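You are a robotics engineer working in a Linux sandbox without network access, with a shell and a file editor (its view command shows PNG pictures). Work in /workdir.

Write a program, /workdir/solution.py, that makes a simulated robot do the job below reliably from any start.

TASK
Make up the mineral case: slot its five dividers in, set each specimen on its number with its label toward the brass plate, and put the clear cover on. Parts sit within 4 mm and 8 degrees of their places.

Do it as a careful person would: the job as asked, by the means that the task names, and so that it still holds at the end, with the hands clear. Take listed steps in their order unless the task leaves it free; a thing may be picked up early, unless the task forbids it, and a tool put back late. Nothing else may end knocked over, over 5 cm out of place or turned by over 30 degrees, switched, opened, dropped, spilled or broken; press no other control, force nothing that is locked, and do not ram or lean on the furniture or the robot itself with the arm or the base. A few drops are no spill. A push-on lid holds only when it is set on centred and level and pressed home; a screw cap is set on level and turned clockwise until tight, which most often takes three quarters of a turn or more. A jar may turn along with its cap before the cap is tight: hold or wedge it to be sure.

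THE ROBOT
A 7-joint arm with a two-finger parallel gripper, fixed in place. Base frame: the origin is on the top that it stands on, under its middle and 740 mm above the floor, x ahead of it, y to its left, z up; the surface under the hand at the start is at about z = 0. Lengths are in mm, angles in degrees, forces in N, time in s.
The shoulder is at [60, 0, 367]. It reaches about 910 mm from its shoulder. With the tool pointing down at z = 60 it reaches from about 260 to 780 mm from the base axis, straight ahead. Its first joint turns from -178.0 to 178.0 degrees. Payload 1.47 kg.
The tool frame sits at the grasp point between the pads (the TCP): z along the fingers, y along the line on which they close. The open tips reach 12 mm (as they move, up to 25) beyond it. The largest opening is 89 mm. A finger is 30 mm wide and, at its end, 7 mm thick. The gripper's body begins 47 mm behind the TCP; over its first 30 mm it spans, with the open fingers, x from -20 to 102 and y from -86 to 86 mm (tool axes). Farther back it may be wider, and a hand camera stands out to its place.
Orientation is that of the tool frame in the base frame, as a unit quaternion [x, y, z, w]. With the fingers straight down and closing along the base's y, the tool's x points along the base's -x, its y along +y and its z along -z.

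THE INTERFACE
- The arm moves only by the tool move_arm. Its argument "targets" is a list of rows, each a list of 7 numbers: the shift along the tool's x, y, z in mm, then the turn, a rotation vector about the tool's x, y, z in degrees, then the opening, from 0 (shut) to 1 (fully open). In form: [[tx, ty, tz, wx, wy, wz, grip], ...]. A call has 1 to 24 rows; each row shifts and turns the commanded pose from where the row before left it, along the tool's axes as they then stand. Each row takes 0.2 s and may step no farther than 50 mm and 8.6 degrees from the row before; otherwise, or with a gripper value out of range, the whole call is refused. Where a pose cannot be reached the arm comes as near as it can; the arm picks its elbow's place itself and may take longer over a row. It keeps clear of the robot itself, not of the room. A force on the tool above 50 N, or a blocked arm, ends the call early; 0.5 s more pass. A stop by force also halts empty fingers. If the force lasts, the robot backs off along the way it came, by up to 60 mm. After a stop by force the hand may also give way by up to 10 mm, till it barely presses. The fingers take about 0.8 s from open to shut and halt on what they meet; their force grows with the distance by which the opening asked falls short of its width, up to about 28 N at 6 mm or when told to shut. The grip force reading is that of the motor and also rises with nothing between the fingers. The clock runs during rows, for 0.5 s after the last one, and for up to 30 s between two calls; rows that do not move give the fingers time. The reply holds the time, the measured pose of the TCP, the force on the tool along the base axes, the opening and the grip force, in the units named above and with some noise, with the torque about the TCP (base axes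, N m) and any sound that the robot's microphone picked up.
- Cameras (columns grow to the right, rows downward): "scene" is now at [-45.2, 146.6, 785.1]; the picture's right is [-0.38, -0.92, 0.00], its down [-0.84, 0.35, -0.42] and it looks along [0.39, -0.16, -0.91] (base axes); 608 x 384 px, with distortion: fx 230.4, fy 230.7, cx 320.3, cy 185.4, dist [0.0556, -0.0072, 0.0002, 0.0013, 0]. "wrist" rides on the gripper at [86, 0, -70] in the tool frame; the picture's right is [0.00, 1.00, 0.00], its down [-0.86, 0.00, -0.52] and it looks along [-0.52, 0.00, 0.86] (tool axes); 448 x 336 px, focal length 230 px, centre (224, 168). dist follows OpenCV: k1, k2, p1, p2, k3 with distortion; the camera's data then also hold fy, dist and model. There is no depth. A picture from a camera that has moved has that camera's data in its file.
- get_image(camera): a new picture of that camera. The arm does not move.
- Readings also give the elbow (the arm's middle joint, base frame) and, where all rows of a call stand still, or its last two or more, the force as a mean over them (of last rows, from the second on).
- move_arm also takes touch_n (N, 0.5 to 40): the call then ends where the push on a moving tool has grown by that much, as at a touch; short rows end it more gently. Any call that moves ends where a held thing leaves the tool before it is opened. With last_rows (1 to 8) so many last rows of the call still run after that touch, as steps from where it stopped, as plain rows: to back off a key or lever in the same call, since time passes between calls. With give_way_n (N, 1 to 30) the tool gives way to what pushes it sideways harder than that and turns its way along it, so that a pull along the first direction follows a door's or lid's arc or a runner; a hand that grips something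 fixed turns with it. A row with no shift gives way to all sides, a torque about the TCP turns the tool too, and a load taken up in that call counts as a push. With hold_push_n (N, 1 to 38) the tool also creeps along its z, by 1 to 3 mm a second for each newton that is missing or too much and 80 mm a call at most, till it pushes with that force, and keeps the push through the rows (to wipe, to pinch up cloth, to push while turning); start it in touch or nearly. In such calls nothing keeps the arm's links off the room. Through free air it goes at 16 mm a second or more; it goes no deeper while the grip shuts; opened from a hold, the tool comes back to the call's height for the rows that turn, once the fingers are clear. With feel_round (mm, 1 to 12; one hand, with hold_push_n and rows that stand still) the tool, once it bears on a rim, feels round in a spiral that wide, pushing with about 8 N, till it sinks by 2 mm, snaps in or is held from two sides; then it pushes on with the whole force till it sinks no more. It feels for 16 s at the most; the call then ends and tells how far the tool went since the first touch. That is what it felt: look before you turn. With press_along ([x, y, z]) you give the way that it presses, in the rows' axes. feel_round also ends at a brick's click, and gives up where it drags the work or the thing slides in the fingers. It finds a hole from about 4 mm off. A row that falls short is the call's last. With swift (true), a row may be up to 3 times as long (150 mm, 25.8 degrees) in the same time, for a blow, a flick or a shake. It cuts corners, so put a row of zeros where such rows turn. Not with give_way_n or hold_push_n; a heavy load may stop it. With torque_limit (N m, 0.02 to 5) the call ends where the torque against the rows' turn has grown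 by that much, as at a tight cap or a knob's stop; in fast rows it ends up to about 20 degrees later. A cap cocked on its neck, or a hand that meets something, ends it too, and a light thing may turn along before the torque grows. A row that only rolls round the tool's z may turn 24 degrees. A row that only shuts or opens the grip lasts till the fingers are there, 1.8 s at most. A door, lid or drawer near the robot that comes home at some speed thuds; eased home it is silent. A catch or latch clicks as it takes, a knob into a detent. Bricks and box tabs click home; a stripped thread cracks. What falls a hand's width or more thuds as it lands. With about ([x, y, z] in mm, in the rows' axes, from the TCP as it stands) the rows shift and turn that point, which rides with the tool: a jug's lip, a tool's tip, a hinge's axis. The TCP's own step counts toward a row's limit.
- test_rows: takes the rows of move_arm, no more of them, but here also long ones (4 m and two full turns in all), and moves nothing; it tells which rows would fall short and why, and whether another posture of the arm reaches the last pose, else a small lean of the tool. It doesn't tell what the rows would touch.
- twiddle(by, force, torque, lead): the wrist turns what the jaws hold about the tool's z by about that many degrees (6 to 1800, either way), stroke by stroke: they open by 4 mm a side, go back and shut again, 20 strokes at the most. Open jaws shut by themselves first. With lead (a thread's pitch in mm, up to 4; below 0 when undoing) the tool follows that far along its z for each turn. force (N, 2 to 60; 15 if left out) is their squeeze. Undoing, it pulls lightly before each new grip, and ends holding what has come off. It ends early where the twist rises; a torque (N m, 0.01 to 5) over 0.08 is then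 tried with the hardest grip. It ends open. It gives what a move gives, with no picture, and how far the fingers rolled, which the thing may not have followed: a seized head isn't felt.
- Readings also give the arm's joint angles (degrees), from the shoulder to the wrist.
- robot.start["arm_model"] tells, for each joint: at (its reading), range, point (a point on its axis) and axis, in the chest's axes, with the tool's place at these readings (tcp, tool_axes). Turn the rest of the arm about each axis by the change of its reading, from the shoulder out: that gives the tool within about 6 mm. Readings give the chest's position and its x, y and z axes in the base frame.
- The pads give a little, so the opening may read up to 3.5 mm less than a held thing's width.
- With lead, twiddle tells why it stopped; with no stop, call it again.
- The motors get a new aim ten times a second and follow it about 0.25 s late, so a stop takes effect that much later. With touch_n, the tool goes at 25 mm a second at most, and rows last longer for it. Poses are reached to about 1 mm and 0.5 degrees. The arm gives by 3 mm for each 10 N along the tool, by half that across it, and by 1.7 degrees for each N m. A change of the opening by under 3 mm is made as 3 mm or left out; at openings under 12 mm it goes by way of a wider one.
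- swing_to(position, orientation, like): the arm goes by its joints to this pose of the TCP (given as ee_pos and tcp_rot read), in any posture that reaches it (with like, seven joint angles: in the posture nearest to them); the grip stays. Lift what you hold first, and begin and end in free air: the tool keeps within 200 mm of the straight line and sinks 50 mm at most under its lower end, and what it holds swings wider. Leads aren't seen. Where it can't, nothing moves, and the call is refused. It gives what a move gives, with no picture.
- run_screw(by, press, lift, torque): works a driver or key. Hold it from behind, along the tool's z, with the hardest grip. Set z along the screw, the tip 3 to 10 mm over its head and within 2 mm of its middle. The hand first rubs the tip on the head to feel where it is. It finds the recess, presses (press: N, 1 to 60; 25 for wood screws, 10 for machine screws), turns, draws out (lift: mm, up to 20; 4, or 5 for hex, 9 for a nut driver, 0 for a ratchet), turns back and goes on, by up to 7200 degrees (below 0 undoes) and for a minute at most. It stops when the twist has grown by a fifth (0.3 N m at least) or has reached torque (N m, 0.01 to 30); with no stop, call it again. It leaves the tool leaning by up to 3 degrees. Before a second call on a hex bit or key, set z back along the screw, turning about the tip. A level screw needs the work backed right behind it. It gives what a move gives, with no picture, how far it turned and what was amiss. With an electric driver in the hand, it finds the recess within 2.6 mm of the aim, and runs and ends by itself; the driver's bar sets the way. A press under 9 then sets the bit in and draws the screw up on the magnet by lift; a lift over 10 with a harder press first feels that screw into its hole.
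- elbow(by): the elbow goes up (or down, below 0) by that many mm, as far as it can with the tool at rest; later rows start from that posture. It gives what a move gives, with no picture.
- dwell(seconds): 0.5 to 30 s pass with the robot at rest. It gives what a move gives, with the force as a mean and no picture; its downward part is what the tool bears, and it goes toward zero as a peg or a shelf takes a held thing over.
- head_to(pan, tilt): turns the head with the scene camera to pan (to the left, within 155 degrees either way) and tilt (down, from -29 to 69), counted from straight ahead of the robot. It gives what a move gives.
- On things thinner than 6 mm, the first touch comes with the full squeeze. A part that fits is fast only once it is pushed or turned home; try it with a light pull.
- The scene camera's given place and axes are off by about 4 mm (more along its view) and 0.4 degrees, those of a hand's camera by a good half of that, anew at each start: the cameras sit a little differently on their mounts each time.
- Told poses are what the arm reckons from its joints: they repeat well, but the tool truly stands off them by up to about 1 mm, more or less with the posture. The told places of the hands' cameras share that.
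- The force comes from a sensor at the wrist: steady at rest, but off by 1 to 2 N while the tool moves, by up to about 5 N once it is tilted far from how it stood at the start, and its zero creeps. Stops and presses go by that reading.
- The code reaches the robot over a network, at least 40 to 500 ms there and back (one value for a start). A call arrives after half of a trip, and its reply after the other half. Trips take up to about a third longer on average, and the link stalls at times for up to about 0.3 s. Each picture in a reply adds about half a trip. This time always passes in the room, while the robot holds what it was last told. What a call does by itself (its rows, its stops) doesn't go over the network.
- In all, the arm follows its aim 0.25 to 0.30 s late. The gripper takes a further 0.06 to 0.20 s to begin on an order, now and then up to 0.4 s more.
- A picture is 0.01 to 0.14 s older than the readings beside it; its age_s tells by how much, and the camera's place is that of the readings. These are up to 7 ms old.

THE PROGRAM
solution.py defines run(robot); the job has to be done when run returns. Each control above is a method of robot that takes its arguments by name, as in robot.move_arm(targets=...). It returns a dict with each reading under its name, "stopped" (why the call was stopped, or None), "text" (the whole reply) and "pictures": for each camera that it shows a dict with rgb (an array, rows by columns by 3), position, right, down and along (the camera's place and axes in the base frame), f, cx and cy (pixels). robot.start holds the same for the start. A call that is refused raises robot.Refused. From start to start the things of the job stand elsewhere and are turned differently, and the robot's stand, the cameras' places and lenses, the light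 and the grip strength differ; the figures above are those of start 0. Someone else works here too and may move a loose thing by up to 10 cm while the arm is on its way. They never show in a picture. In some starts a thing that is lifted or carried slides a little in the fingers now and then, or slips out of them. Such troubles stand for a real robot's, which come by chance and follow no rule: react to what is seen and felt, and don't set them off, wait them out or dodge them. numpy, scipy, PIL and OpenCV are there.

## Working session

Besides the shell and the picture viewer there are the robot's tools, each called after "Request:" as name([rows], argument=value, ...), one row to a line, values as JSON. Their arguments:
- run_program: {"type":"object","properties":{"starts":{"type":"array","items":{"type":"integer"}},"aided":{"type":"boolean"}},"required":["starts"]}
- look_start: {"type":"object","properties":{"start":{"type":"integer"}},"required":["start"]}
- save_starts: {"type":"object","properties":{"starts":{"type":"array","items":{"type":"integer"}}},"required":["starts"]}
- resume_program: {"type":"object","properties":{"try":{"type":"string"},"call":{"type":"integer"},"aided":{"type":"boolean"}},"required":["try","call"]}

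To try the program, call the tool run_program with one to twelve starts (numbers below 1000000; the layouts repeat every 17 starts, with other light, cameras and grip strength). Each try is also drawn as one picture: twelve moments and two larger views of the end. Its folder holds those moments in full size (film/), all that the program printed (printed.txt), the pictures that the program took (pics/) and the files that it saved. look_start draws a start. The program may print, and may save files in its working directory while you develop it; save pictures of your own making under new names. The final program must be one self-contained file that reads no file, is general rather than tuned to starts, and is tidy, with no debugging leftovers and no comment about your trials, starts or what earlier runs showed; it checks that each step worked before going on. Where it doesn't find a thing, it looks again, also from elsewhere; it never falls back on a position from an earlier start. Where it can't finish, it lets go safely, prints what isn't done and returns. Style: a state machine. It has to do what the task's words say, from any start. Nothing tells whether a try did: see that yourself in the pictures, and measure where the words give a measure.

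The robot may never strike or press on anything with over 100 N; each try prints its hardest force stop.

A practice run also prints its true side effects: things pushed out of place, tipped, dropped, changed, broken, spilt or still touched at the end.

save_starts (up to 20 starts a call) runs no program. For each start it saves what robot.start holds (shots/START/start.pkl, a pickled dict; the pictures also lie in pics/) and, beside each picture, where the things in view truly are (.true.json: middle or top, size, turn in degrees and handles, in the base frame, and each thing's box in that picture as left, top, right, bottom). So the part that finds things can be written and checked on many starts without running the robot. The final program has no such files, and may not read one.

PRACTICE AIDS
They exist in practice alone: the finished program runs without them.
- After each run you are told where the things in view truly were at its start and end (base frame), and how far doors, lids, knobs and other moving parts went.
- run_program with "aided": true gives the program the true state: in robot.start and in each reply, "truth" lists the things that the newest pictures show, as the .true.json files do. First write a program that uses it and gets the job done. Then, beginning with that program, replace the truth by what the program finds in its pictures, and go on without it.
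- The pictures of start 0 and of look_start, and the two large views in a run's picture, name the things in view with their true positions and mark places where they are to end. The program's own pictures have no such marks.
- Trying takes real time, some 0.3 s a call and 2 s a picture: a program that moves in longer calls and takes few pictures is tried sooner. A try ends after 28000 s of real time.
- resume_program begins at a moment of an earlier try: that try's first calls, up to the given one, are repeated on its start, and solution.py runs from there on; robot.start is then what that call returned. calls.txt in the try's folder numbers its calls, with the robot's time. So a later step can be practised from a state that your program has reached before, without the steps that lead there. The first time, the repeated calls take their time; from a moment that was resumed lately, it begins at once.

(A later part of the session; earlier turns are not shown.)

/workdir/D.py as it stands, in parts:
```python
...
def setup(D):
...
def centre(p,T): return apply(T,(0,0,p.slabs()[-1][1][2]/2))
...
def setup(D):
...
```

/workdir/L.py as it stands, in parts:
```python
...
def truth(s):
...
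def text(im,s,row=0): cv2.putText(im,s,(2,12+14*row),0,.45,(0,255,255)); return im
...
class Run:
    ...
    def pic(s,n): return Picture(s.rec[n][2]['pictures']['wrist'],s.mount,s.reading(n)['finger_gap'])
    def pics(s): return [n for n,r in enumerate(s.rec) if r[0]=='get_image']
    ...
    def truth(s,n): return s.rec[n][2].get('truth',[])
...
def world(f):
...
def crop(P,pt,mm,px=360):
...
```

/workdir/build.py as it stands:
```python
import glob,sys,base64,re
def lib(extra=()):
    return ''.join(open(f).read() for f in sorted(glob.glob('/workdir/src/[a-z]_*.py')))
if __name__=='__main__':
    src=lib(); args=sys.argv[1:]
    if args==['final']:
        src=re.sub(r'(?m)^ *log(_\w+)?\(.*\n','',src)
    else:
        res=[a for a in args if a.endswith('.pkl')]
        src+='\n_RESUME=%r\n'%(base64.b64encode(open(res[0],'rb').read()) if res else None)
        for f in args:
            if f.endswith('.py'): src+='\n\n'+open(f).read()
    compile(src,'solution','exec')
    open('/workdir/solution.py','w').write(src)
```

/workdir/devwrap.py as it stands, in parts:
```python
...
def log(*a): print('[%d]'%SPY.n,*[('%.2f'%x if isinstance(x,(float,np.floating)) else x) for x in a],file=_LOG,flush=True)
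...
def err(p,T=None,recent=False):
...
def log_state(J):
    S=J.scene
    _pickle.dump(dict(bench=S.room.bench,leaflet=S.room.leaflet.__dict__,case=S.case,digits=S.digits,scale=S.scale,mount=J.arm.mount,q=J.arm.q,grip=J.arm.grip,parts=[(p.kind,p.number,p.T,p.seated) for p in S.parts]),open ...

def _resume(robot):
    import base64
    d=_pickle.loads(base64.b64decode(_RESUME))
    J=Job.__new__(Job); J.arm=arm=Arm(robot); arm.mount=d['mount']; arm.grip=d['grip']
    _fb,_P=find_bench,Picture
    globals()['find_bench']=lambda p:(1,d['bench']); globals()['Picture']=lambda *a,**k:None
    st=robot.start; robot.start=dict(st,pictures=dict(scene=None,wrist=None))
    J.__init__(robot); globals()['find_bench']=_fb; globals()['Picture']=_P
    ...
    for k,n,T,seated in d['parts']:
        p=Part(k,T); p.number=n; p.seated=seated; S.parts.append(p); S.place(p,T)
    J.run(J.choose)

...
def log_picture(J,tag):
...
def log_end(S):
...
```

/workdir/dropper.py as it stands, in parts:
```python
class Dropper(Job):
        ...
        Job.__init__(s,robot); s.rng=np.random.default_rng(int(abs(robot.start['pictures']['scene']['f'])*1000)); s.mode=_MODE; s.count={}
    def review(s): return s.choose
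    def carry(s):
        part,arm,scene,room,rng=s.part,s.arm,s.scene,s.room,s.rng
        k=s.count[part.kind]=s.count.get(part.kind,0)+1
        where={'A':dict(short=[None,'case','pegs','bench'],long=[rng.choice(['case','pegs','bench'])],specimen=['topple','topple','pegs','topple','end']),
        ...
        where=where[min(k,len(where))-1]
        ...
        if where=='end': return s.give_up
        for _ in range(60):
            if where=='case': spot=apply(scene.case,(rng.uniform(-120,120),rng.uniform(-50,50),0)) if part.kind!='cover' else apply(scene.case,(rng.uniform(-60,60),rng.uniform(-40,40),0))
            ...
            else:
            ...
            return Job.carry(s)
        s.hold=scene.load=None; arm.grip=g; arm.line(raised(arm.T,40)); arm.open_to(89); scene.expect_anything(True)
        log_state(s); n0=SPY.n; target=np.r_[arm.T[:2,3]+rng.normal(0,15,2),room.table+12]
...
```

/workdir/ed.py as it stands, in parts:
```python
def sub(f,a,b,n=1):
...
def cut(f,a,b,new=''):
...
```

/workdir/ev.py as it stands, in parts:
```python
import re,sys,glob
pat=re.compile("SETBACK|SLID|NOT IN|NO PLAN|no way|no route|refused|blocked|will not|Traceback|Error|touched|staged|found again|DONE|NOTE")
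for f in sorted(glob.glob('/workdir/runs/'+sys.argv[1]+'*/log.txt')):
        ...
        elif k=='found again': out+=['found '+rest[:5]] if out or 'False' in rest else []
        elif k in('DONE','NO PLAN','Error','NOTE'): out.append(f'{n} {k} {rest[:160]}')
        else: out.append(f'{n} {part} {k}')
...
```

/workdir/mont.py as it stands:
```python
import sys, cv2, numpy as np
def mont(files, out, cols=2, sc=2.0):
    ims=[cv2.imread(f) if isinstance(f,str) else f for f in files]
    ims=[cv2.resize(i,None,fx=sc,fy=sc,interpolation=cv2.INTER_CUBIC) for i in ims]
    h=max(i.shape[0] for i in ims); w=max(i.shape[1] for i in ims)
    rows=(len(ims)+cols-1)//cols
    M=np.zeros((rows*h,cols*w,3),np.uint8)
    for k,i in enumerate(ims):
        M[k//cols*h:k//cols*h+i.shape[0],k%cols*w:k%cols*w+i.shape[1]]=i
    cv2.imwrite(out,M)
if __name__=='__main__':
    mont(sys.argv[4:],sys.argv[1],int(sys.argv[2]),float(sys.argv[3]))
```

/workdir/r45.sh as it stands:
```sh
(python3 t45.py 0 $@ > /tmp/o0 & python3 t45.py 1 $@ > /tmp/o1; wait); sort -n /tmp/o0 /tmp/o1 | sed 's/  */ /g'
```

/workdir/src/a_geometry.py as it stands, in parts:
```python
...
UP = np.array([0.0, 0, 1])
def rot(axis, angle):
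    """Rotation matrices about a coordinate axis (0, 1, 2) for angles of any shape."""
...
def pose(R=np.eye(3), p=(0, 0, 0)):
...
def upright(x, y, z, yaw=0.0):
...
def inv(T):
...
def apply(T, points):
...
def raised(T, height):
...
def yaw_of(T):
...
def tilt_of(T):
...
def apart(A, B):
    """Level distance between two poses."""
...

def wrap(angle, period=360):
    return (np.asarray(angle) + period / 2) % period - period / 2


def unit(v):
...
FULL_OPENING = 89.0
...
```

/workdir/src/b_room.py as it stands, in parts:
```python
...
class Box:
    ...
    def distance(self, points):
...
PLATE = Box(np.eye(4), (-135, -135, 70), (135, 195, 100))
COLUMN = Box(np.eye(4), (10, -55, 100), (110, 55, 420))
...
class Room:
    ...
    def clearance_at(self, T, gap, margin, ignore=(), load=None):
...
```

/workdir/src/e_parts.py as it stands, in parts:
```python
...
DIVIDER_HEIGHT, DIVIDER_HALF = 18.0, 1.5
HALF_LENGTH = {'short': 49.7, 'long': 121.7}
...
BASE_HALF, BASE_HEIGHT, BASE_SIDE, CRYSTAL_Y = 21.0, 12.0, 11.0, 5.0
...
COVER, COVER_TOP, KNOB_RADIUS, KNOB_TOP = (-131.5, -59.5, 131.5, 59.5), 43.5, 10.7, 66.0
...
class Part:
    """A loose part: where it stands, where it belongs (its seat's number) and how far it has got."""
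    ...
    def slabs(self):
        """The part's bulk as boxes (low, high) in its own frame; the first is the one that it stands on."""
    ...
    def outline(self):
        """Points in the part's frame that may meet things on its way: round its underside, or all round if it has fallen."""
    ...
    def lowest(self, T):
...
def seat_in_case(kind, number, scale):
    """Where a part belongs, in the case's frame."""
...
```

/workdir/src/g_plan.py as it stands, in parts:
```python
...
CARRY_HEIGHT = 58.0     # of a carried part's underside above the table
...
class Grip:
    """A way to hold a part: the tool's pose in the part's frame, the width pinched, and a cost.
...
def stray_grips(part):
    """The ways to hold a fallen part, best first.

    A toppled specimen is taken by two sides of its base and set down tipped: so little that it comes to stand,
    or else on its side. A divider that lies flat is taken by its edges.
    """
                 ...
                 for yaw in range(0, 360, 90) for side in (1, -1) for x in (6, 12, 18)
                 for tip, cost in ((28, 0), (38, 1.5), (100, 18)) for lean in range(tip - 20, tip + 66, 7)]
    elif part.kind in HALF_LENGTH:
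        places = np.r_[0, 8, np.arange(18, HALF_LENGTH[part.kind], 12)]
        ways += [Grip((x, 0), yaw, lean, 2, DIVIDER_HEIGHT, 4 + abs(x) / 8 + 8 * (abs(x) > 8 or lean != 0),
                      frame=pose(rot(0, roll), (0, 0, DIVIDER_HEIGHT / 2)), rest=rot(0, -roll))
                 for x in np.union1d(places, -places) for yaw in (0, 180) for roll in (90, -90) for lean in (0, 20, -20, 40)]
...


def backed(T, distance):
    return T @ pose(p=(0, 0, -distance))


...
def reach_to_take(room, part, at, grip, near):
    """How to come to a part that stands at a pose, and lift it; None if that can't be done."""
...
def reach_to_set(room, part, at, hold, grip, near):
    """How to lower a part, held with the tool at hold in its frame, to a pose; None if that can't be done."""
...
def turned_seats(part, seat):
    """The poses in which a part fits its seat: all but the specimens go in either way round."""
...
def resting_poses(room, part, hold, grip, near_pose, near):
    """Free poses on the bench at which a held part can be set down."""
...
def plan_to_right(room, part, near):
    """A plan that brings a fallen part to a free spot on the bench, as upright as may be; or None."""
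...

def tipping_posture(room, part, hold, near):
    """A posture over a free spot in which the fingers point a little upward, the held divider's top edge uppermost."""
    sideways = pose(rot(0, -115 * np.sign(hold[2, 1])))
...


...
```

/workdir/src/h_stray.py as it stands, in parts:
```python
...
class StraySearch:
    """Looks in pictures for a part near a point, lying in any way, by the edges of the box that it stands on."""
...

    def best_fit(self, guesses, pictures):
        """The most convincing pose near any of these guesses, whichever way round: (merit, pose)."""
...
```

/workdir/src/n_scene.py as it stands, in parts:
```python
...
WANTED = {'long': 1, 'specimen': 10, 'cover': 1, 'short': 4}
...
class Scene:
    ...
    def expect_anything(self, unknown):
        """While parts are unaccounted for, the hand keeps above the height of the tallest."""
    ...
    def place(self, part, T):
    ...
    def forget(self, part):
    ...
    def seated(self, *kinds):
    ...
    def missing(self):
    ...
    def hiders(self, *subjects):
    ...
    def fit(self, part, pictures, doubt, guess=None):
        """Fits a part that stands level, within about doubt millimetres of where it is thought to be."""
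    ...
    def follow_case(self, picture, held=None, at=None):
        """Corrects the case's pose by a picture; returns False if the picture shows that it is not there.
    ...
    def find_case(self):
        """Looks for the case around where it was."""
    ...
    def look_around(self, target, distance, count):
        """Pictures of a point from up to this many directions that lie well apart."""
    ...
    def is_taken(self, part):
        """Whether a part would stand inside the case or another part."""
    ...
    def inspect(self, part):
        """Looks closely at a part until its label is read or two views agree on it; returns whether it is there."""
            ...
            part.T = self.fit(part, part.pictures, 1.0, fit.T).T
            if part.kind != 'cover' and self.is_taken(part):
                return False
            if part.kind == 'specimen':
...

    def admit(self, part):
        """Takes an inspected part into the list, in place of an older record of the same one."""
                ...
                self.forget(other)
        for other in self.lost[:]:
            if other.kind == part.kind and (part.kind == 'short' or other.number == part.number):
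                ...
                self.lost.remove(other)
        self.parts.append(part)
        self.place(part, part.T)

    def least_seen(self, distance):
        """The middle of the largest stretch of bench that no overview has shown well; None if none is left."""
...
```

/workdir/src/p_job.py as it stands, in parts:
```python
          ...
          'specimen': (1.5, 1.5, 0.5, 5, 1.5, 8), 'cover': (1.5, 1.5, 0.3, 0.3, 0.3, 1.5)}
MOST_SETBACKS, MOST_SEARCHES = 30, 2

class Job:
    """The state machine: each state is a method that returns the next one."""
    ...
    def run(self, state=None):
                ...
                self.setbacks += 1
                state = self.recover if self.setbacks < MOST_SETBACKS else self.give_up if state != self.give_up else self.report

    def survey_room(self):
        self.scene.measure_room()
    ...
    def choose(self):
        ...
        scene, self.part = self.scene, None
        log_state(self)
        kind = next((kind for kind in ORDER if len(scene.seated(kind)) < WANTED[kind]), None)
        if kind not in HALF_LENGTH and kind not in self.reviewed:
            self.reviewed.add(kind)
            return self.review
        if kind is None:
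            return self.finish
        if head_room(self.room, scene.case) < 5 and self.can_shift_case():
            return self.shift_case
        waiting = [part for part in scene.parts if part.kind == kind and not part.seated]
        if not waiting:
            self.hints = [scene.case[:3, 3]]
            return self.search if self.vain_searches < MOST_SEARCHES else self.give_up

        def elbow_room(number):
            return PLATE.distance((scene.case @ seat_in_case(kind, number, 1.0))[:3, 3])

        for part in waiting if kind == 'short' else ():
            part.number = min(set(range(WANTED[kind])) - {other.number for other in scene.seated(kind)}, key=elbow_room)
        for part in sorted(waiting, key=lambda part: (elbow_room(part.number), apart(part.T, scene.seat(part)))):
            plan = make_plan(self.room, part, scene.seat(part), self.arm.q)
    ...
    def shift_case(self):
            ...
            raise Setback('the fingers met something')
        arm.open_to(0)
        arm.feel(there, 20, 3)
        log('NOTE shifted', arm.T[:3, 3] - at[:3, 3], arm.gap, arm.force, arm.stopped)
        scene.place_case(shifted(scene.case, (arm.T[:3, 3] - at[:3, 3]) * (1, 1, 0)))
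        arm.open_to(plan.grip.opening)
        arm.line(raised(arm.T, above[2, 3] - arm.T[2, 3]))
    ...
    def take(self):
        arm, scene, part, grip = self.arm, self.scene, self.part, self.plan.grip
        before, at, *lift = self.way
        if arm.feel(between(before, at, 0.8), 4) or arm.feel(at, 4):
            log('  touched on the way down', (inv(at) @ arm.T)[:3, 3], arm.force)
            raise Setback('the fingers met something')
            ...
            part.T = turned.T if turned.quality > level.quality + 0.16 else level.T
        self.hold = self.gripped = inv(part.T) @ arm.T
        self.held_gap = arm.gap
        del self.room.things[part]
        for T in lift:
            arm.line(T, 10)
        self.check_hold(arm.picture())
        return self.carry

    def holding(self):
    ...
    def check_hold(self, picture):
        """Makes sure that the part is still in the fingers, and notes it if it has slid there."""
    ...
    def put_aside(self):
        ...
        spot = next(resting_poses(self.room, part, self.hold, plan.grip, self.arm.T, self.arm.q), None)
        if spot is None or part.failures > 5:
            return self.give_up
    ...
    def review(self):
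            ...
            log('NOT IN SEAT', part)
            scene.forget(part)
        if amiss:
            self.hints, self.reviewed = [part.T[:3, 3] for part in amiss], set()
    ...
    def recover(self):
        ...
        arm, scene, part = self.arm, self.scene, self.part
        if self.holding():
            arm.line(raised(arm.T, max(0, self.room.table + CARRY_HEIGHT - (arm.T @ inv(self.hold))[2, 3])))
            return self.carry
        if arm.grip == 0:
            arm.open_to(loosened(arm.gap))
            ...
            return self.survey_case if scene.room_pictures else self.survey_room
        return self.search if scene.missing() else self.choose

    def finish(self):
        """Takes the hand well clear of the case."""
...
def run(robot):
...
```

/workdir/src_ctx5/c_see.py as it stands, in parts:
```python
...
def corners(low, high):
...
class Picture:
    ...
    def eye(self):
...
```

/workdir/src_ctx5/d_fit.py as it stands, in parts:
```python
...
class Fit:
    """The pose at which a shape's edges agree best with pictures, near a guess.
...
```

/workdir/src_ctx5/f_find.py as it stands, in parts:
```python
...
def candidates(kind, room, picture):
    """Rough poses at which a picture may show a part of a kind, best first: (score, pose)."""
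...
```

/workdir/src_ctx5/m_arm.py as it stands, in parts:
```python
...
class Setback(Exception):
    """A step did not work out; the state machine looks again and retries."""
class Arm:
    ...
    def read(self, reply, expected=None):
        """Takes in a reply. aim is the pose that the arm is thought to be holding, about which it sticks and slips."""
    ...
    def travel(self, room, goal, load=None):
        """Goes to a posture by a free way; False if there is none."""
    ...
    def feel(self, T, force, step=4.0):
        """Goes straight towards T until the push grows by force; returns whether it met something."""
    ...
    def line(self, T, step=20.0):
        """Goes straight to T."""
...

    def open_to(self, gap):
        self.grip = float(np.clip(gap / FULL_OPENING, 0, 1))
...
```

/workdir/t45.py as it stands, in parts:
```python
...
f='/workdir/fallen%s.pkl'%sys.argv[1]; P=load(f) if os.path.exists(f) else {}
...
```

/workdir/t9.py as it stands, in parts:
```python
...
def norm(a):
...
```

View /workdir/view/a.png

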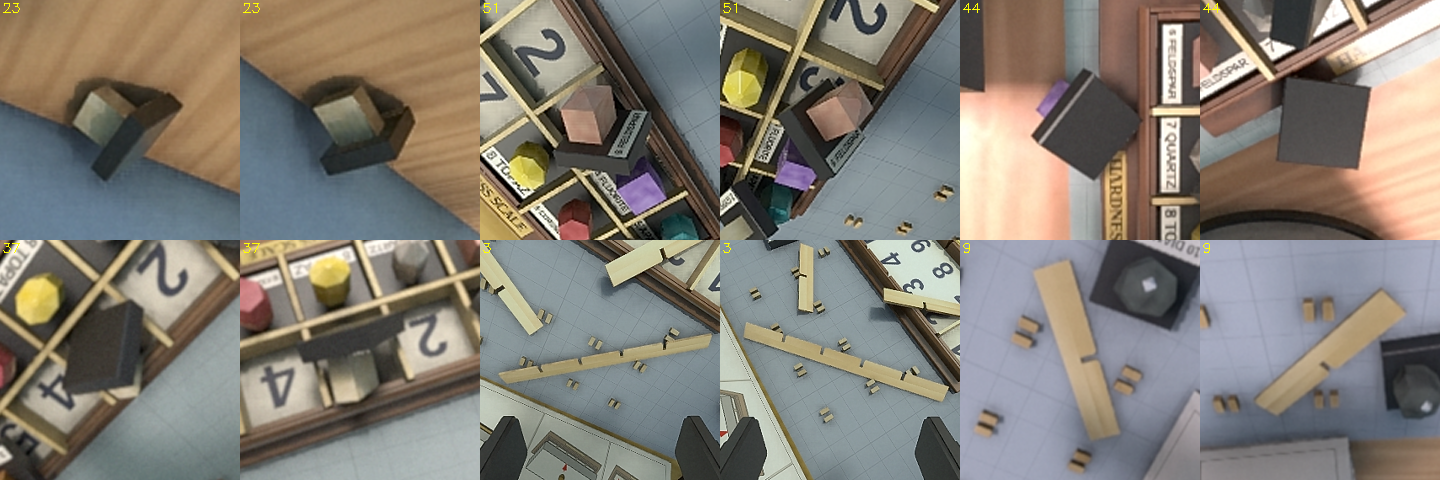

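```bash
cd /workdir && cat > e_.py <<'E'
from ed import *
sub('src/g_plan.py','''for lean in range(tip - 20, tip + 66, 7)]
''','''for lean in range(tip - 20, tip + 66, 7)]
        ways += [Grip((0, 0), turn, 0, 19.5 if yaw % 90 else 15.5, BASE_HEIGHT, cost,
                      frame=upright(0, 0, BASE_HEIGHT / 2, yaw) @ pose(rot(0, -90)), rest=rot(0, tip) @ rot(2, -yaw))
                 for yaw in range(0, 360, 45) for turn in (0, 180) for tip, cost in ((44, 13), (95, 20))]
''')
sub('src/g_plan.py','''A toppled specimen is taken by two sides of its base and set down tipped: so little that it comes to stand,
    or else on its side. A divider that lies flat is taken by its edges.''','''A toppled specimen is taken by its base and set down tipped: so little that it comes to stand, or else
    on its side. A divider that lies flat is taken by its edges.''')
sub('src/g_plan.py','''def tipping_posture(room, part, hold, near):
    """A posture over a free spot in which the fingers point a little upward, the held divider's top edge uppermost."""''','''def tipping_postures(room, part, hold, near):
    """Postures over free spots in which the fingers point a little upward, a held divider's top edge uppermost."""''')
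sub('t45.py','tipping_posture(','tipping_postures(')
sub('src/h_stray.py','''    def best_fit(self, guesses, pictures):''','''    def best_fit(self, guesses, pictures):''')
open('src/h_stray.py','a').write('''

class CoverSearch:
    """Looks in pictures for the cover near a point, level or not, beginning with its knob."""

    def __init__(self, room, target, shape):
        self.room, self.target, self.shape, self.middle = room, target, shape, COVER_TOP * UP

    def rough_poses(self, pictures):
        """The cover turned in all ways about the point where the pictures agree best on the knob."""
        rays = [(picture.eye, unit(T[:3, 3] + KNOB_TOP * UP - picture.eye))
                for picture in pictures for _, T in candidates('cover', self.room, picture)[:3]]
        if not rays:
            return []
        heights = self.room.table + KNOB_TOP + np.arange(-8, 50.0)[:, None]
        points = np.vstack([eye + way * (heights - eye[2]) / way[2] for eye, way in rays])
        miss = sum(np.minimum(np.linalg.norm(np.cross(points - eye, way), axis=1), 6) for eye, way in rays)
        return [upright(*points[np.argmin(miss)] - KNOB_TOP * UP, yaw) for yaw in range(0, 180, 5)]

    def best_fit(self, guesses, pictures):
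        fits = [Fit(self.shape, T, pictures, (2, 2, 2, 10, 6, 3), raised(T, KNOB_TOP), (PLATE, COLUMN)) for T in guesses]
        return max(((2 * fit.quality, fit.T) for fit in fits), key=lambda option: option[0], default=(0, None))
''')
sub('src/n_scene.py',"if part.kind != 'cover' and self.is_taken(part):\n                return False","if self.is_taken(part):\n                return False")
sub('src/n_scene.py','''    def least_seen(self, distance):''','''    def free_seats(self, kind):
        """The poses of the empty seats for a kind of part, by number."""
        numbers = set(range(WANTED[kind])) - {part.number for part in self.seated(kind)}
        return {number: self.case @ seat_in_case(kind, number, self.scale) for number in sorted(numbers)}

    def retrieve(self, part, spot):
        """Looks around a spot for a lost part, in whatever way it lies; returns whether it is there."""
        extra = {'long': 40, 'cover': 70}.get(part.kind, 0)
        target = np.r_[spot[:2], self.room.table + BASE_HEIGHT]
        pictures = self.look_around(target, 260 + extra, 4)
        if apart(self.case, pose(p=target)) < 200 and not any(self.follow_case(picture) for picture in pictures):
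            self.find_case()
        search = (CoverSearch(self.room, target, self.shapes['cover']) if part.kind == 'cover'
                  else StraySearch(self.room, part, target, self.hiders(), self.scale))
        seats = self.free_seats(part.kind)
        merit, T = search.best_fit(search.rough_poses(pictures)[:36] + list(seats.values()), pictures) if pictures else (0, None)
        if merit > 0.65:
            merit, T = search.best_fit([T], pictures + self.look_around(apply(T, search.middle), 190 + extra, 3))
        log('NOTE stray', part, merit, T is not None and (T[:3, 3], round(tilt_of(T)), err(part, T, True)))
        if merit < 0.8:
            return False
        part.T, part.seated, part.fallen = T, False, False
        for number, seat in seats.items():
            if (part.kind == 'short' or number == part.number) and any(lies_at(T, way) for way in turned_seats(part, seat)):
                part.T, part.number, part.seated = seat, number, True
        if not part.seated:
            part.T = upright(*T[:2, 3], self.room.table, yaw_of(T))
            number = part.number
            if not (lies_at(T, part.T) and self.inspect(part)):
                part.T, part.number, part.fallen = T, number, True
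        self.admit(part)
        return True

    def least_seen(self, distance):''')
sub('src/a_geometry.py','''def wrap(angle''','''def lies_at(T, place):
    """Whether a pose is at a place, as nearly as can be seen."""
    off = inv(place) @ T
    return apart(T, place) < 3.5 and abs(off[2, 3]) < 2.8 and tilt_of(off) < 5 and abs(yaw_of(off)) < 7


def wrap(angle''')
sub('src/m_arm.py','''    def open_to(self, gap):''','''    def wait(self, seconds):
        self.read(self.robot.dwell(seconds=seconds), self.aim)

    def open_to(self, gap):''')
# job
sub('src/p_job.py','MOST_SETBACKS, MOST_SEARCHES = 30, 2','MOST_SETBACKS, MOST_SEARCHES, MOST_FAILURES = 30, 2, 8')
sub('src/p_job.py','''        log_state(self)
''','''        log_state(self)
        for part in scene.parts:
            if part.fallen and part.failures < MOST_FAILURES and (plan := plan_to_right(self.room, part, self.arm.q)):
                self.part, self.plan, self.reviewed = part, plan, set()
                log('plan', part, 'RIGHT', plan.grip.place, plan.grip.lean, plan.grip.width, tilt_of(plan.goal), plan.cost)
                return self.pick_up
''')
sub('src/p_job.py','''part.kind == kind and not part.seated]
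        if not waiting:
            self.hints = [scene.case[:3, 3]]
            return self.search if self.vain_searches < MOST_SEARCHES else self.give_up
''','''part.kind == kind and not (part.seated or part.fallen)]
        if not waiting:
            self.hints = [scene.case[:3, 3]]
            return self.retrieve if kind in scene.missing() and self.vain_searches < MOST_SEARCHES else self.give_up
''')
sub('src/p_job.py','''        def elbow_room(number):
            return PLATE.distance((scene.case @ seat_in_case(kind, number, 1.0))[:3, 3])

        for part in waiting if kind == 'short' else ():
            part.number = min(set(range(WANTED[kind])) - {other.number for other in scene.seated(kind)}, key=elbow_room)
        for part in sorted(waiting, key=lambda part: (elbow_room(part.number), apart''','''        elbow_room = {number: PLATE.distance(seat[:3, 3]) for number, seat in scene.free_seats(kind).items()}
        for part in waiting if kind == 'short' else ():
            part.number = min(elbow_room, key=elbow_room.get)
        for part in sorted(waiting, key=lambda part: (elbow_room[part.number], apart''')
sub('src/p_job.py',"else self.give_up\n\n        elbow_room","else self.give_up\n        elbow_room")
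sub('src/p_job.py',"part.failures > 5","part.failures > MOST_FAILURES")
sub('src/p_job.py','''        if self.holding():
            arm.line(raised(arm.T, max(0, self.room.table + CARRY_HEIGHT - (arm.T @ inv(self.hold))[2, 3])))
            return self.carry
''','''        if self.holding():
            arm.line(raised(arm.T, max(0, self.room.table + CARRY_HEIGHT - part.lowest(arm.T @ inv(self.hold)))))
            return self.stand_up if part.fallen else self.carry
''')
sub('src/p_job.py','''            scene.forget(part)
        self.hold = scene.load = self.part = None''','''            part.T = part.T if self.hold is None else pose(p=below)
            scene.forget(part)
        self.hold = scene.load = self.part = None''')
sub('src/p_job.py','''        return self.search if scene.missing() else self.choose

    def finish(self):''','''        return self.retrieve if scene.missing() else self.choose

    def retrieve(self):
        """Looks for lost parts where they were last known to be; after a search in vain, farther around too."""
        scene = self.scene
        scene.expect_anything(True)
        self.arm.open_to(FULL_OPENING)
        offsets = [(0, 0, 0)] + [(100, 0, 0), (0, 100, 0), (-100, 0, 0), (0, -100, 0)] * bool(self.vain_searches)
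        for part, spot in [(part, part.T[:3, 3]) for part in scene.lost]:
            any(scene.retrieve(part, spot + offset) for offset in offsets)
        scene.expect_anything(False)
        return self.search if scene.missing() else self.choose

    def pick_up(self):
        """Takes hold of a fallen part and lifts it."""
        arm, part, grip = self.arm, self.part, self.plan.grip
        before, at, *lift = self.plan.take.poses
        part.failures += 1
        part.shunned.append(grip)
        arm.open_to(grip.opening)
        if not arm.travel(self.room, self.plan.take.q):
            log('no way to the fallen part')
            return self.choose
        if not arm.feel(backed(at, 14), 3):
            arm.feel(backed(at, -6 * by_edges(part, grip)), 2.5, 1.0)
        log('  reached', (inv(at) @ arm.T)[:3, 3], arm.force, arm.stopped)
        if (inv(at) @ arm.T)[2, 3] < -3:
            raise Setback('the fingers met something')
        self.shut()
        part.shunned.pop()
        self.lift(lift)
        return self.tip_over if by_edges(part, grip) and abs(grip.place[0]) <= 8 and grip.lean == 0 else self.stand_up

    def tip_over(self):
        """Lets a divider that is held by its edges tip flat onto the lower finger, so as to hold it by its faces."""
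        arm, part = self.arm, self.part
        if any(arm.travel(self.room, q, self.scene.load) for q in tipping_postures(self.room, part, self.hold, arm.q)[:12:3]):
            arm.open_to(DIVIDER_HEIGHT + 5)
            arm.wait(0.5)
            arm.open_to(0)
            log('NOTE tipped', arm.gap, arm.T[:3, 3])
            log_picture(self, 'tipped')
        if 1 < arm.gap < 6:
            self.plan.grip = Grip(self.plan.grip.place, 180 * (self.hold[0, 0] > 0), 0, 1, 2 * DIVIDER_HALF, 0)
            self.hold, self.held_gap = self.plan.grip.T, arm.gap
        return self.stand_up

    def stand_up(self):
        """Sets a fallen part down on a free spot, as upright as the grip allows, to look at it afresh there."""
        arm, scene, part, grip = self.arm, self.scene, self.part, self.plan.grip
        if not self.holding():
            raise Setback('it has left the fingers')
        for at in resting_poses(self.room, part, grip.T, grip, arm.T, arm.q):
            if arm.travel(self.room, reach_to_set(self.room, part, at, grip.T, grip, arm.q).q, scene.load):
                break
        else:
            return self.give_up
        above = arm.T
        if not arm.feel(raised(at @ grip.T, 12), 3):
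            arm.feel(raised(at @ grip.T, -8), 2.5, 1.0)
        log('  stood', arm.T[2, 3] - (at @ grip.T)[2, 3], arm.force, arm.gap)
        if not self.holding():
            raise Setback('it has left the fingers')
        for gap in (grip.release, 0, grip.release) if grip.width < 5 else (grip.width + 14,):
            arm.open_to(gap)
        part.T, self.hold, scene.load = at, None, None
        arm.line(backed(arm.T, 40), 10)
        arm.line(raised(arm.T, above[2, 3] + 30 - arm.T[2, 3]))
        return self.recover

    def finish(self):''')
sub('src/p_job.py','''        arm.open_to(0)
        log('  closed', arm.gap, grip.width, arm.force, (inv(at) @ arm.T)[:3, 3])
        if abs(arm.gap - grip.width) > min(6, grip.width / 2):
            raise Setback('the fingers have not shut on it')
        picture''','''        self.shut()
        part.shunned.pop()
        picture''')
sub('src/p_job.py','''        before, at, *lift = self.way
''','''        before, at, *lift = self.way
        part.shunned.append(grip)
''')
sub('src/p_job.py','''        self.hold = self.gripped = inv(part.T) @ arm.T
        self.held_gap = arm.gap
        del self.room.things[part]
        for T in lift:
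            arm.line(T, 10)
        self.check_hold(arm.picture())
        return self.carry
''','''        self.lift(lift)
        self.check_hold(arm.picture())
        return self.carry

    def shut(self):
        arm, width = self.arm, self.plan.grip.width
        arm.open_to(0)
        log('  closed', arm.gap, width, arm.force)
        if abs(arm.gap - width) > min(6, width / 2):
            raise Setback('the fingers have not shut on it')

    def lift(self, way):
        arm, part = self.arm, self.part
        self.hold = self.gripped = inv(part.T) @ arm.T
        self.held_gap, self.scene.load = arm.gap, apply(inv(self.hold), part.outline())
        del self.room.things[part]
        for T in way:
            arm.line(T, 10)
''')
sub('src/g_plan.py','''def backed(T, distance):''','''def by_edges(part, grip):
    return part.kind in HALF_LENGTH and grip.width == DIVIDER_HEIGHT


def backed(T, distance):''')
sub('devwrap.py',"parts=[(p.kind,p.number,p.T,p.seated) for p in S.parts])","parts=[(p.kind,p.number,p.T,p.seated) for p in S.parts],fallen=[p.fallen for p in S.parts],lost=[(p.kind,p.number,p.T) for p in S.lost])")
sub('devwrap.py',"    J.run(J.choose)","    for p,f in zip(S.parts,d.get('fallen',[])): p.fallen=f\n    for k,n,T in d.get('lost',[]): p=Part(k,T); p.number=n; S.lost.append(p)\n    J.hints=[S.case[:3,3]]; J.run(J.choose)")
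sub('ev.py','"SETBACK|','"RIGHT|SETBACK|')
sub('ev.py',"'Error','NOTE')","'Error','NOTE','RIGHT')")
E
python3 e_.py; cat > t47.py <<'E'
from D import *
for i,D in enumerate(drops_):
    if D['kind']!='cover': continue
    S,p,far,near=setup(D); t0=time.time(); X=CoverSearch(S.room,D['target'],S.shapes['cover']); H=X.rough_poses(far); F=[X.best_fit([T],far) for T in H]
    m,T=max(F,key=lambda f:f[0]); m2,T2=X.best_fit([T],far+near[:3]); print(i,np.sort([f[0] for f in F])[::-1][:12],m2,centre(p,T2)-D['centre'],tilt_of(T2),D['tilt'],yaw_of(T2),D['yaw'],time.time()-t0)
E
python3 t47.py; bash r45.sh | grep -E "^(23|51|37|44) "
```

```text
47 [1.2  1.19 1.19 1.19 0.93 0.9  0.69 0.68 0.68 0.64 0.63 0.63] 1.187812637827063 [ 289.45 -227.07   43.37] 10.334779702138844 0 89.35239091963845 0.0 4.941136121749878
53 [1.39 1.39 1.39 1.38 1.35 0.87 0.78 0.76 0.71 0.7  0.7  0.7 ] 1.3943772696419137 [192.74 302.68  63.61] 14.94342740110222 0 159.32158198604895 0.0 4.774237155914307
23 specimen topple 127 cost 27 w 12 x 0 take 56 put 46 rest 44 open 14 route 1 0+0s
37 specimen case 117 cost 19 w 12 x 0 take 28 put 46 rest 44 open 14 route 2 0+0s
44 specimen case 147 cost 32 w 42 x 0 take 18 put 64 rest 100 open 7 route 1 1+0s
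51 specimen case 76 cost 17 w 12 x 0 take 25 put 46 rest 44 open 14 route 4 0+0s
```

```bash
cd /workdir && cat > e_.py <<'E'
from ed import *
sub('src/h_stray.py','2 * fit.quality','1.6 * fit.quality')
cut('src/n_scene.py','        for other in self.lost[:]:','        self.parts.append(part)','''        records = [other for other in self.lost if other.kind == part.kind and (part.kind == 'short' or other.number == part.number)]
        if records:
            record = min(records, key=lambda other: apart(other.T, part.T))
            part.failures, part.shunned = record.failures, record.shunned
            self.lost.remove(record)
''')
s=open('dropper.py').read()
a=s.index("        k=s.count"); b=s.index("        for _ in range(60)")
s=s[:a]+'''        key=(part.kind,part.number)
        if key in s.count or not s.plan.final: return Job.carry(s)
        s.count[key]=1; k=sum(c[0]==part.kind for c in s.count)
        where={'A':dict(short=[None,'case','pegs','case'],long=[rng.choice(['case','case','pegs'])],specimen=['topple','case','end']),
               'B':dict(short=[None]*4,long=[None],specimen=[None]*5+['case','topple','case','case','case'],cover=['case'])}[s.mode][part.kind]
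        where=where[min(k,len(where))-1]
        if where is None: return Job.carry(s)
        if where=='end': log('DONE',log_end(scene)[:0]); return s.give_up
'''+s[b:]
s=s[:s.index("        s.hold=scene.load=None")].replace("    def review(s): return s.choose\n","")+'''        arm.open_to(0); log('NOTE drop',where); raise Setback('dropped')
def _run(robot): Dropper(robot).run()
'''
open('dropper2.py','w').write(s)
E
python3 e_.py; cat > bd.sh <<'E'
(echo "_MODE='$1'"; cat dropper2.py)>/tmp/d.py; python3 build.py devwrap.py /tmp/d.py
E
bash bd.sh A
```

```text
(no output)
```

Request:
run_program(starts=[137,138], aided=true)

```text
start 137: the program ran to its end; ended at 844 s after 572 calls; force stops 0; side effects: none; picture: runs/032_start137/film.png
truly, at the start (base frame, mm): mineral case middle [257.0, -208.0, 2.0], turned -89.0 degrees; short divider middle [420.0, -83.0, 2.0], turned -15.0 degrees; short divider middle [432.0, -183.0, 2.0], turned 1.0 degrees; short divider middle [424.0, -261.0, 2.0], turned -2.0 degrees; short divider middle [435.0, -303.0, 2.0], turned 1.0 degrees; long divider middle [355.0, -215.0, 2.0], turned -89.0 degrees; talc specimen middle [168.0, -421.0, 11.0], turned -14.0 degrees; gypsum specimen middle [371.0, 131.0, 11.0], turned 92.0 degrees; calcite specimen middle [173.0, -570.0, 10.0], turned -110.0 degrees; fluorite specimen middle [341.0, 322.0, 10.0], turned 69.0 degrees; apatite specimen middle [200.0, 17.0, 11.0], turned 176.0 degrees; feldspar specimen middle [393.0, -376.0, 11.0], turned 83.0 degrees; quartz specimen middle [382.0, 25.0, 12.0], turned 62.0 degrees; topaz specimen middle [416.0, 238.0, 12.0], turned 140.0 degrees; corundum specimen middle [300.0, 1.0, 11.0], turned -78.0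 degrees; diamond specimen middle [517.0, 71.0, 9.0], turned -5.0 degrees
truly, at the end (base frame, mm): mineral case middle [257.0, -195.0, 2.0], turned -91.0 degrees; short divider middle [263.0, -124.0, 8.0], turned 179.0 degrees; short divider middle [262.0, -268.0, 8.0], turned 179.0 degrees; short divider middle [263.0, -171.0, 8.0], turned -1.0 degrees; short divider middle [263.0, -220.0, 8.0], turned 179.0 degrees; long divider middle [40.0, -432.0, 2.0], turned 60.0 degrees; talc specimen middle [168.0, -421.0, 11.0], turned -14.0 degrees; gypsum specimen middle [371.0, 131.0, 11.0], turned 92.0 degrees; calcite specimen middle [173.0, -570.0, 10.0], turned -110.0 degrees; fluorite specimen middle [341.0, 322.0, 10.0], turned 69.0 degrees; apatite specimen middle [200.0, 17.0, 11.0], turned 176.0 degrees; feldspar specimen middle [393.0, -376.0, 11.0], turned 83.0 degrees; quartz specimen middle [382.0, 25.0, 12.0], turned 62.0 degrees; topaz specimen middle [416.0, 238.0, 12.0], turned 140.0 degrees; corundum specimen middle [300.0, 1.0, 11.0], turned -78.0 degrees; diamond specimen middle [517.0, 71.0, 9.0], turned -5.0 degrees
Not done: long divider (1 not in place), specimens (10 not in place), cover (1 not in place)

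start 138: the program ran to its end; ended at 622 s after 357 calls; force stops 0; side effects: none; picture: runs/032_start138/film.png
truly, at the start (base frame, mm): mineral case middle [211.0, 354.0, 8.0], turned -86.0 degrees; short divider middle [390.0, 343.0, 8.0], turned 1.0 degrees; short divider middle [400.0, 399.0, 8.0], turned 7.0 degrees; short divider middle [403.0, 290.0, 8.0], turned -1.0 degrees; short divider middle [410.0, 202.0, 8.0], turned -4.0 degrees; long divider middle [309.0, 343.0, 8.0], turned -91.0 degrees; talc specimen middle [374.0, 143.0, 17.0], turned -90.0 degrees; gypsum specimen middle [503.0, 551.0, 17.0], turned -13.0 degrees; calcite specimen middle [253.0, -93.0, 16.0], turned 178.0 degrees; fluorite specimen middle [251.0, 544.0, 16.0], turned -149.0 degrees; apatite specimen middle [85.0, 740.0, 17.0], turned -131.0 degrees; feldspar specimen middle [171.0, 118.0, 17.0], turned -77.0 degrees; quartz specimen middle [233.0, 638.0, 18.0], turned -7.0 degrees; topaz specimen middle [326.0, 666.0, 18.0], turned -56.0 degrees; corundum specimen middle [187.0, 783.0, 17.0], turned -84.0 degrees; diamond specimen middle [407.0, 484.0, 16.0], turned -170.0 degrees
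truly, at the end (base frame, mm): mineral case middle [211.0, 354.0, 8.0], turned -86.0 degrees; short divider middle [221.0, 283.0, 14.0], turned 4.0 degrees; short divider middle [219.0, 331.0, 14.0], turned 4.0 degrees; short divider middle [214.0, 379.0, 14.0], turned -176.0 degrees; short divider middle [123.0, 415.0, 0.0], turned -86.0 degrees; long divider middle [299.0, 343.0, 0.0], turned -90.0 degrees; talc specimen middle [374.0, 143.0, 17.0], turned -90.0 degrees; gypsum specimen middle [503.0, 551.0, 17.0], turned -13.0 degrees; fluorite specimen middle [251.0, 544.0, 16.0], turned -149.0 degrees; apatite specimen middle [85.0, 740.0, 17.0], turned -131.0 degrees; quartz specimen middle [233.0, 638.0, 18.0], turned -7.0 degrees; topaz specimen middle [326.0, 666.0, 18.0], turned -56.0 degrees; corundum specimen middle [187.0, 783.0, 17.0], turned -84.0 degrees; diamond specimen middle [407.0, 484.0, 16.0], turned -170.0 degrees; case cover middle [413.0, -27.0, 32.0], turned -83.0 degrees
Not done: short dividers (1 not in place), long divider (1 not in place), specimens (10 not in place), cover (1 not in place)
```

```bash
cd /workdir && cat > rv.sh <<'E'
for d in runs/$1*; do echo "== $d"; grep -E "NOTE|RIGHT|SETBACK|reached|stood|tipped|Error|File|no way|no route|NOT IN|NO PLAN|DONE|found again F" $d/log.txt | grep -v "SETBACK dropped" | sed -E 's/  */ /g; s/\[ /[/g; s/array//g; s/np.float64//g; s/stopped in row.*/touch/; s/specimen [0-9]+ //; s/ divider//; s/NOTE //; s/[()]//g' | cut -c1-150; done
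E
bash rv.sh 032
```

```text
== runs/032_start137
[101] drop case
[118] stray a short 1.30 [293.8, -166.6, 16.1], 93, [-0.9, 0.8, 0.6, 6.7, 93. , 92. ]
[118] plan a short RIGHT 18.0, 0 0 18.00 90.00 16.52
[122] reached [-0.2 0.1 4.3] [0.2 -0.4 1.2] touch
[127] stood -3.36 [0.2 -0.3 0.5] 17.80
[146] stray a short 1.32 [40.9, -432.5, -5.9], 90, [0.7, -0.1, 0.1, -0.2, 89.7, 90. ]
[146] plan a short RIGHT -0.0, 0 0 18.00 90.00 4.89
[150] reached [0.5 0. 3.7] [0.7 -0.2 0. ] touch
[160] tipped 0.00 [39.3 -342.3 232.7]
[161] tipped err [0.8 53.1 30.8 -0.2 25.1 125. ]
[161] SETBACK it has left the fingers [39.3 -342.3 232.7]
[178] stray a short 1.27 [53.8, -390.3, -5.3], 89, [0.5, -0.1, 0.8, 0. , 89.4, 90. ]
[178] plan a short RIGHT -0.0, 0 0 18.00 90.00 4.48
[182] reached [-0.4 -1.6 4. ] [0.4 -0.6 0.3] touch
[193] tipped 0.00 [38.9 -342.3 233. ]
[194] tipped err [1.3 53.6 29.5 -0. 25.4 125. ]
[194] SETBACK it has left the fingers [38.9 -342.3 233. ]
[211] stray a short 1.17 [83.8, -386.8, -5.4], 90, [0.3, 0.5, 0.5, 0.8, 90.2, 90. ]
[211] plan a short RIGHT -0.0, 0 0 18.00 90.00 4.30
[215] reached [0.1 -0.3 3.8] [0.3 -0.7 0.3] touch
[225] tipped 2.80 [39.3 -342.8 233. ]
[226] tipped err [0.5 21.4 11.4 -0.2 24.9 115. ]
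[229] stood -0.90 [0.4 -0.6 0.4] 2.80
[250] stray a short 1.29 [40.6, -431.9, -7.8], 1, [0.6, 1.1, -0.8, 0.1, 0.5, 0. ]
[286] drop pegs
[303] stray a short 1.22 [425.9, -303.5, -7.4], 0, [-0.1, 0.5, -0.4, -0.1, 0.1, 0. ]
[339] drop case
[356] stray a short 1.05 [212.2, -215.9, 13.8], 73, [-0.8, 0.6, 0.4, 2.8, 73.2, 73. ]
[356] plan a short RIGHT -0.0, 0 20 18.00 90.00 19.21
[361] reached [-0.2 -0.6 3.3] [0.3 -0.2 1.1] touch
[362] SETBACK the fingers have not shut on it [212.8 -216.5 43.1]
[381] stray a short 1.25 [215.2, -210.3, 14.4], 94, [0.1, 0.7, 0.8, -10.4, 93.8, 93. ]
[381] plan a short RIGHT 8.0, 0 20 18.00 90.00 16.71
[385] reached [-0. 0.1 6.7] [0.7 -0.5 -0.2] None
[386] SETBACK the fingers have not shut on it [210.1 -221.5 39.4]
[403] stray a short 1.28 [212.3, -199.9, 13.8], 91, [-0.1, 0.3, 0.7, -0.3, 91. , 90. ]
[403] plan a short RIGHT 8.0, 0 -20 18.00 90.00 18.90
[407] reached [0.1 0.9 6.4] [0.9 -0.3 -0.8] None
[412] stood -3.49 [0.4 -0.7 0.1] 18.50
[431] stray a short 1.32 [38.7, -433.3, -5.7], 90, [0.5, 0.1, 0.3, 0.3, 90. , 90. ]
[431] plan a short RIGHT -0.0, 0 0 18.00 90.00 4.36
[435] reached [1.6 -0.2 4. ] [-0.3 -0.7 0. ] touch
[446] tipped 2.40 [39. -342. 232.7]
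[447] tipped err [1.4 31.4 14.3 -2.3 25.1 115. ]
[450] stood -1.00 [0.1 -0.3 0.1] 2.40
[471] stray a short 1.15 [39.4, -432. , -7.7], 1, [0.4, 0.8, -0.7, 0.2, 1. , 0. ]
[507] drop case
[524] stray a long 1.07 [295.7, -229.8, 17. ], 0, [-0.3, 1.2, 0. , 0.1, 0.4, 0. ]
[524] plan a long RIGHT 0, 0 0 3.00 0.00 0.52
[528] reached [-0.3 0.5 0.8] [0. -0.6 -0.1] None
[533] stood -0.50 [-0.1 -0.8 -0.5] 2.80
[554] stray a long 1.03 [39.8, -431.5, 10.5], 160, [2.5, -1.1, 0.1, -0.7, 159.8, 0. ]
== runs/032_start138
[104] drop case
[121] stray a short 1.06 [233.5, 337.8, 11.9], 8, [0.2, -0.3, -0.2, -0.1, 8.5, 9. ]
[121] plan a short RIGHT 0, 0 0 3.00 0.00 1.40
[125] reached [0.1 -0.1 0.9] [-0.3 -0.1 0. ] None
[130] stood -1.73 [-0.5 -0.2 0.4] 2.80
[151] stray a short 1.11 [2.5, 433.7, -1.5], 0, [-0.5, -0.2, -0.5, 0.3, 0.4, 0. ]
[187] drop pegs
[204] stray a short 1.17 [342.5, 290.1, 1.9], 89, [-0.1, 0.4, 0.1, -1.6, 89.1, 91. ]
[204] plan a short RIGHT -0.0, 0 0 18.00 90.00 4.18
[208] reached [0.1 0.3 4.9] [-0.9 -0.5 0.4] touch
[219] tipped 2.80 [10.3 343.3 238.7]
[220] tipped err [0.2 -16.9 7.5 -0. 24.6 115. ]
[223] stood -0.93 [-0.6 -0.2 0.4] 2.80
[244] stray a short 1.16 [3.5, 433. , -1.5], 0, [-0.5, 0.1, -0.5, -0. , 0.3, 0. ]
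[257] SETBACK touch
[274] stray a short 1.13 [3.3, 431.8, -1.2], 0, [0.3, -0.1, -0.2, -0.4, 0.2, 0. ]
[310] drop case
[327] stray a short 1.11 [238.6, 417.7, 12.3], 19, [-0.3, -0.1, -0.2, 0.9, 19.4, 20. ]
[327] plan a short RIGHT 0, 0 0 3.00 0.00 3.67
[331] reached [0.1 -0.3 -0.5] [0.4 0.2 -0.2] None
[334] SETBACK the held thing left the tool; the commanded pose is now the measured one [70.1 435.3 84.5]
[351] stray a short 0.95 [132.3, 415.4, 0.3], 88, [0.4, -0.2, 0.6, -0.4, 88.4, 90. ]
```

```bash
cd /workdir && grep -E "^(25[5-7]|33[2-4]) " runs/032_start138/trace.txt | cut -c1-230; grep -E "^\[(362|386|408)\]   closed" runs/032_start137/log.txt; cat > t48.py <<'E'
from L import *
R=Run('032_start138'); last=None
for n in R.pics():
    for t in R.truth(n):
        if 'long' in t['name'] and (t['tilt'],t['centre'])!=last: last=(t['tilt'],t['centre']); print(n,last)
ims=[text(crop(R.pic(n),(123,415,0),170,300),str(n)) for n in R.pics() if 344<n<352][-2:]
R=Run('032_start137')
ims+=[text(crop(R.pic(n),(215,-215,14),150,300),str(n)) for n in (354,356,379,381,401,403)]
mont(ims,'view/a.png',4,1)
E
python3 t48.py; sed -i 's/    return S,d\[.q.\]/    for p,f in zip(S.parts,d.get("fallen",[])):\n        if f: p.fallen=True; S.place(p,[T for k,n,T,_ in d["parts"]][S.parts.index(p)])\n    return S,d["q"]/' L.py; cat > t46.py <<'E'
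from L import *
import collections
S,q=world(glob.glob('runs/%s/state%04d.pkl'%(sys.argv[1],int(sys.argv[2])))[0])
for p in [p for p in S.parts if p.fallen]:
    c=collections.Counter(); best=-99
    for g in stray_grips(p):
        T=p.T@g.T; cl=S.room.clearance_at(T,g.width+7,1.5,(p,)); best=max(best,cl); g.opening=g.width+7
        c['blocked' if cl<0 else 'noreach' if not reach_to_take(S.room,p,p.T,g,q) else 'ok']+=1
    print(p,p.T[:3,3],p.T[2,:3],apply(inv(S.case),apply(p.T,corners(*p.slabs()[0]))[[0,1,4,5]]),c,best)
E
python3 t46.py 032_start138 351
```

```text
255 move_arm 465.3 [4.1, 432.6, 31.5] q [83, 32, 11, 133, -22, 16, -67] F [-0.7, 0.1, 0.1] [-0.02, -0.1, 0.0] gap 2.8 24.8  
256 get_image taken
257 move_arm 467.6 [3.1, 432.0, 81.5] q [79, 24, 17, 135, -18, 23, -69] F [-0.6, 0.1, 0.2] [-0.03, -0.09, 0.0] gap 0.0 22.0 stopped in row 6: the held thing left the tool; the commanded pose is now the measured one 
332 move_arm 589.5 [228.3, 415.0, 43.7] q [100, 34, -30, 138, -32, 2, 158] F [0.4, 0.4, 0.5] [-0.04, 0.07, 0.0] gap 2.8 25.4  
333 move_arm 591.6 [227.8, 414.4, 95.8] q [100, 22, -29, 140, -32, 11, 154] F [0.4, 0.4, -0.8] [-0.05, 0.02, -0.02] gap 2.8 25.9  
334 swing_to 593.4 [70.1, 435.3, 84.5] q [89, 22, 0, 137, -11, 21, 158] F [-2.5, 0.3, 0.5] [-0.04, -0.19, -0.01] gap 0.0 21.1 the held thing left the tool; the commanded pose is now the measured one 
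[362]   closed 0.00 18.00 [ 0.3 -0.2  0.2]
[386]   closed 2.10 18.00 [ 0.8 -2.8  0.1]
[408]   closed 18.90 18.00 [ 1.3 -3.2  0.9]
2 (0, [309.0, 343.0, 8.0])
192 (90, [299.0, 343.0, 0.0])
a short divider [132.33 415.39   0.34] [-0.    1.    0.03] [[-115.37  -80.29   -0.03]
 [-115.36  -98.28    0.48]
 [ -15.97  -80.25   -0.08]
 [ -15.96  -98.24    0.44]] Counter({'blocked': 72}) -3.3740220520695017
```

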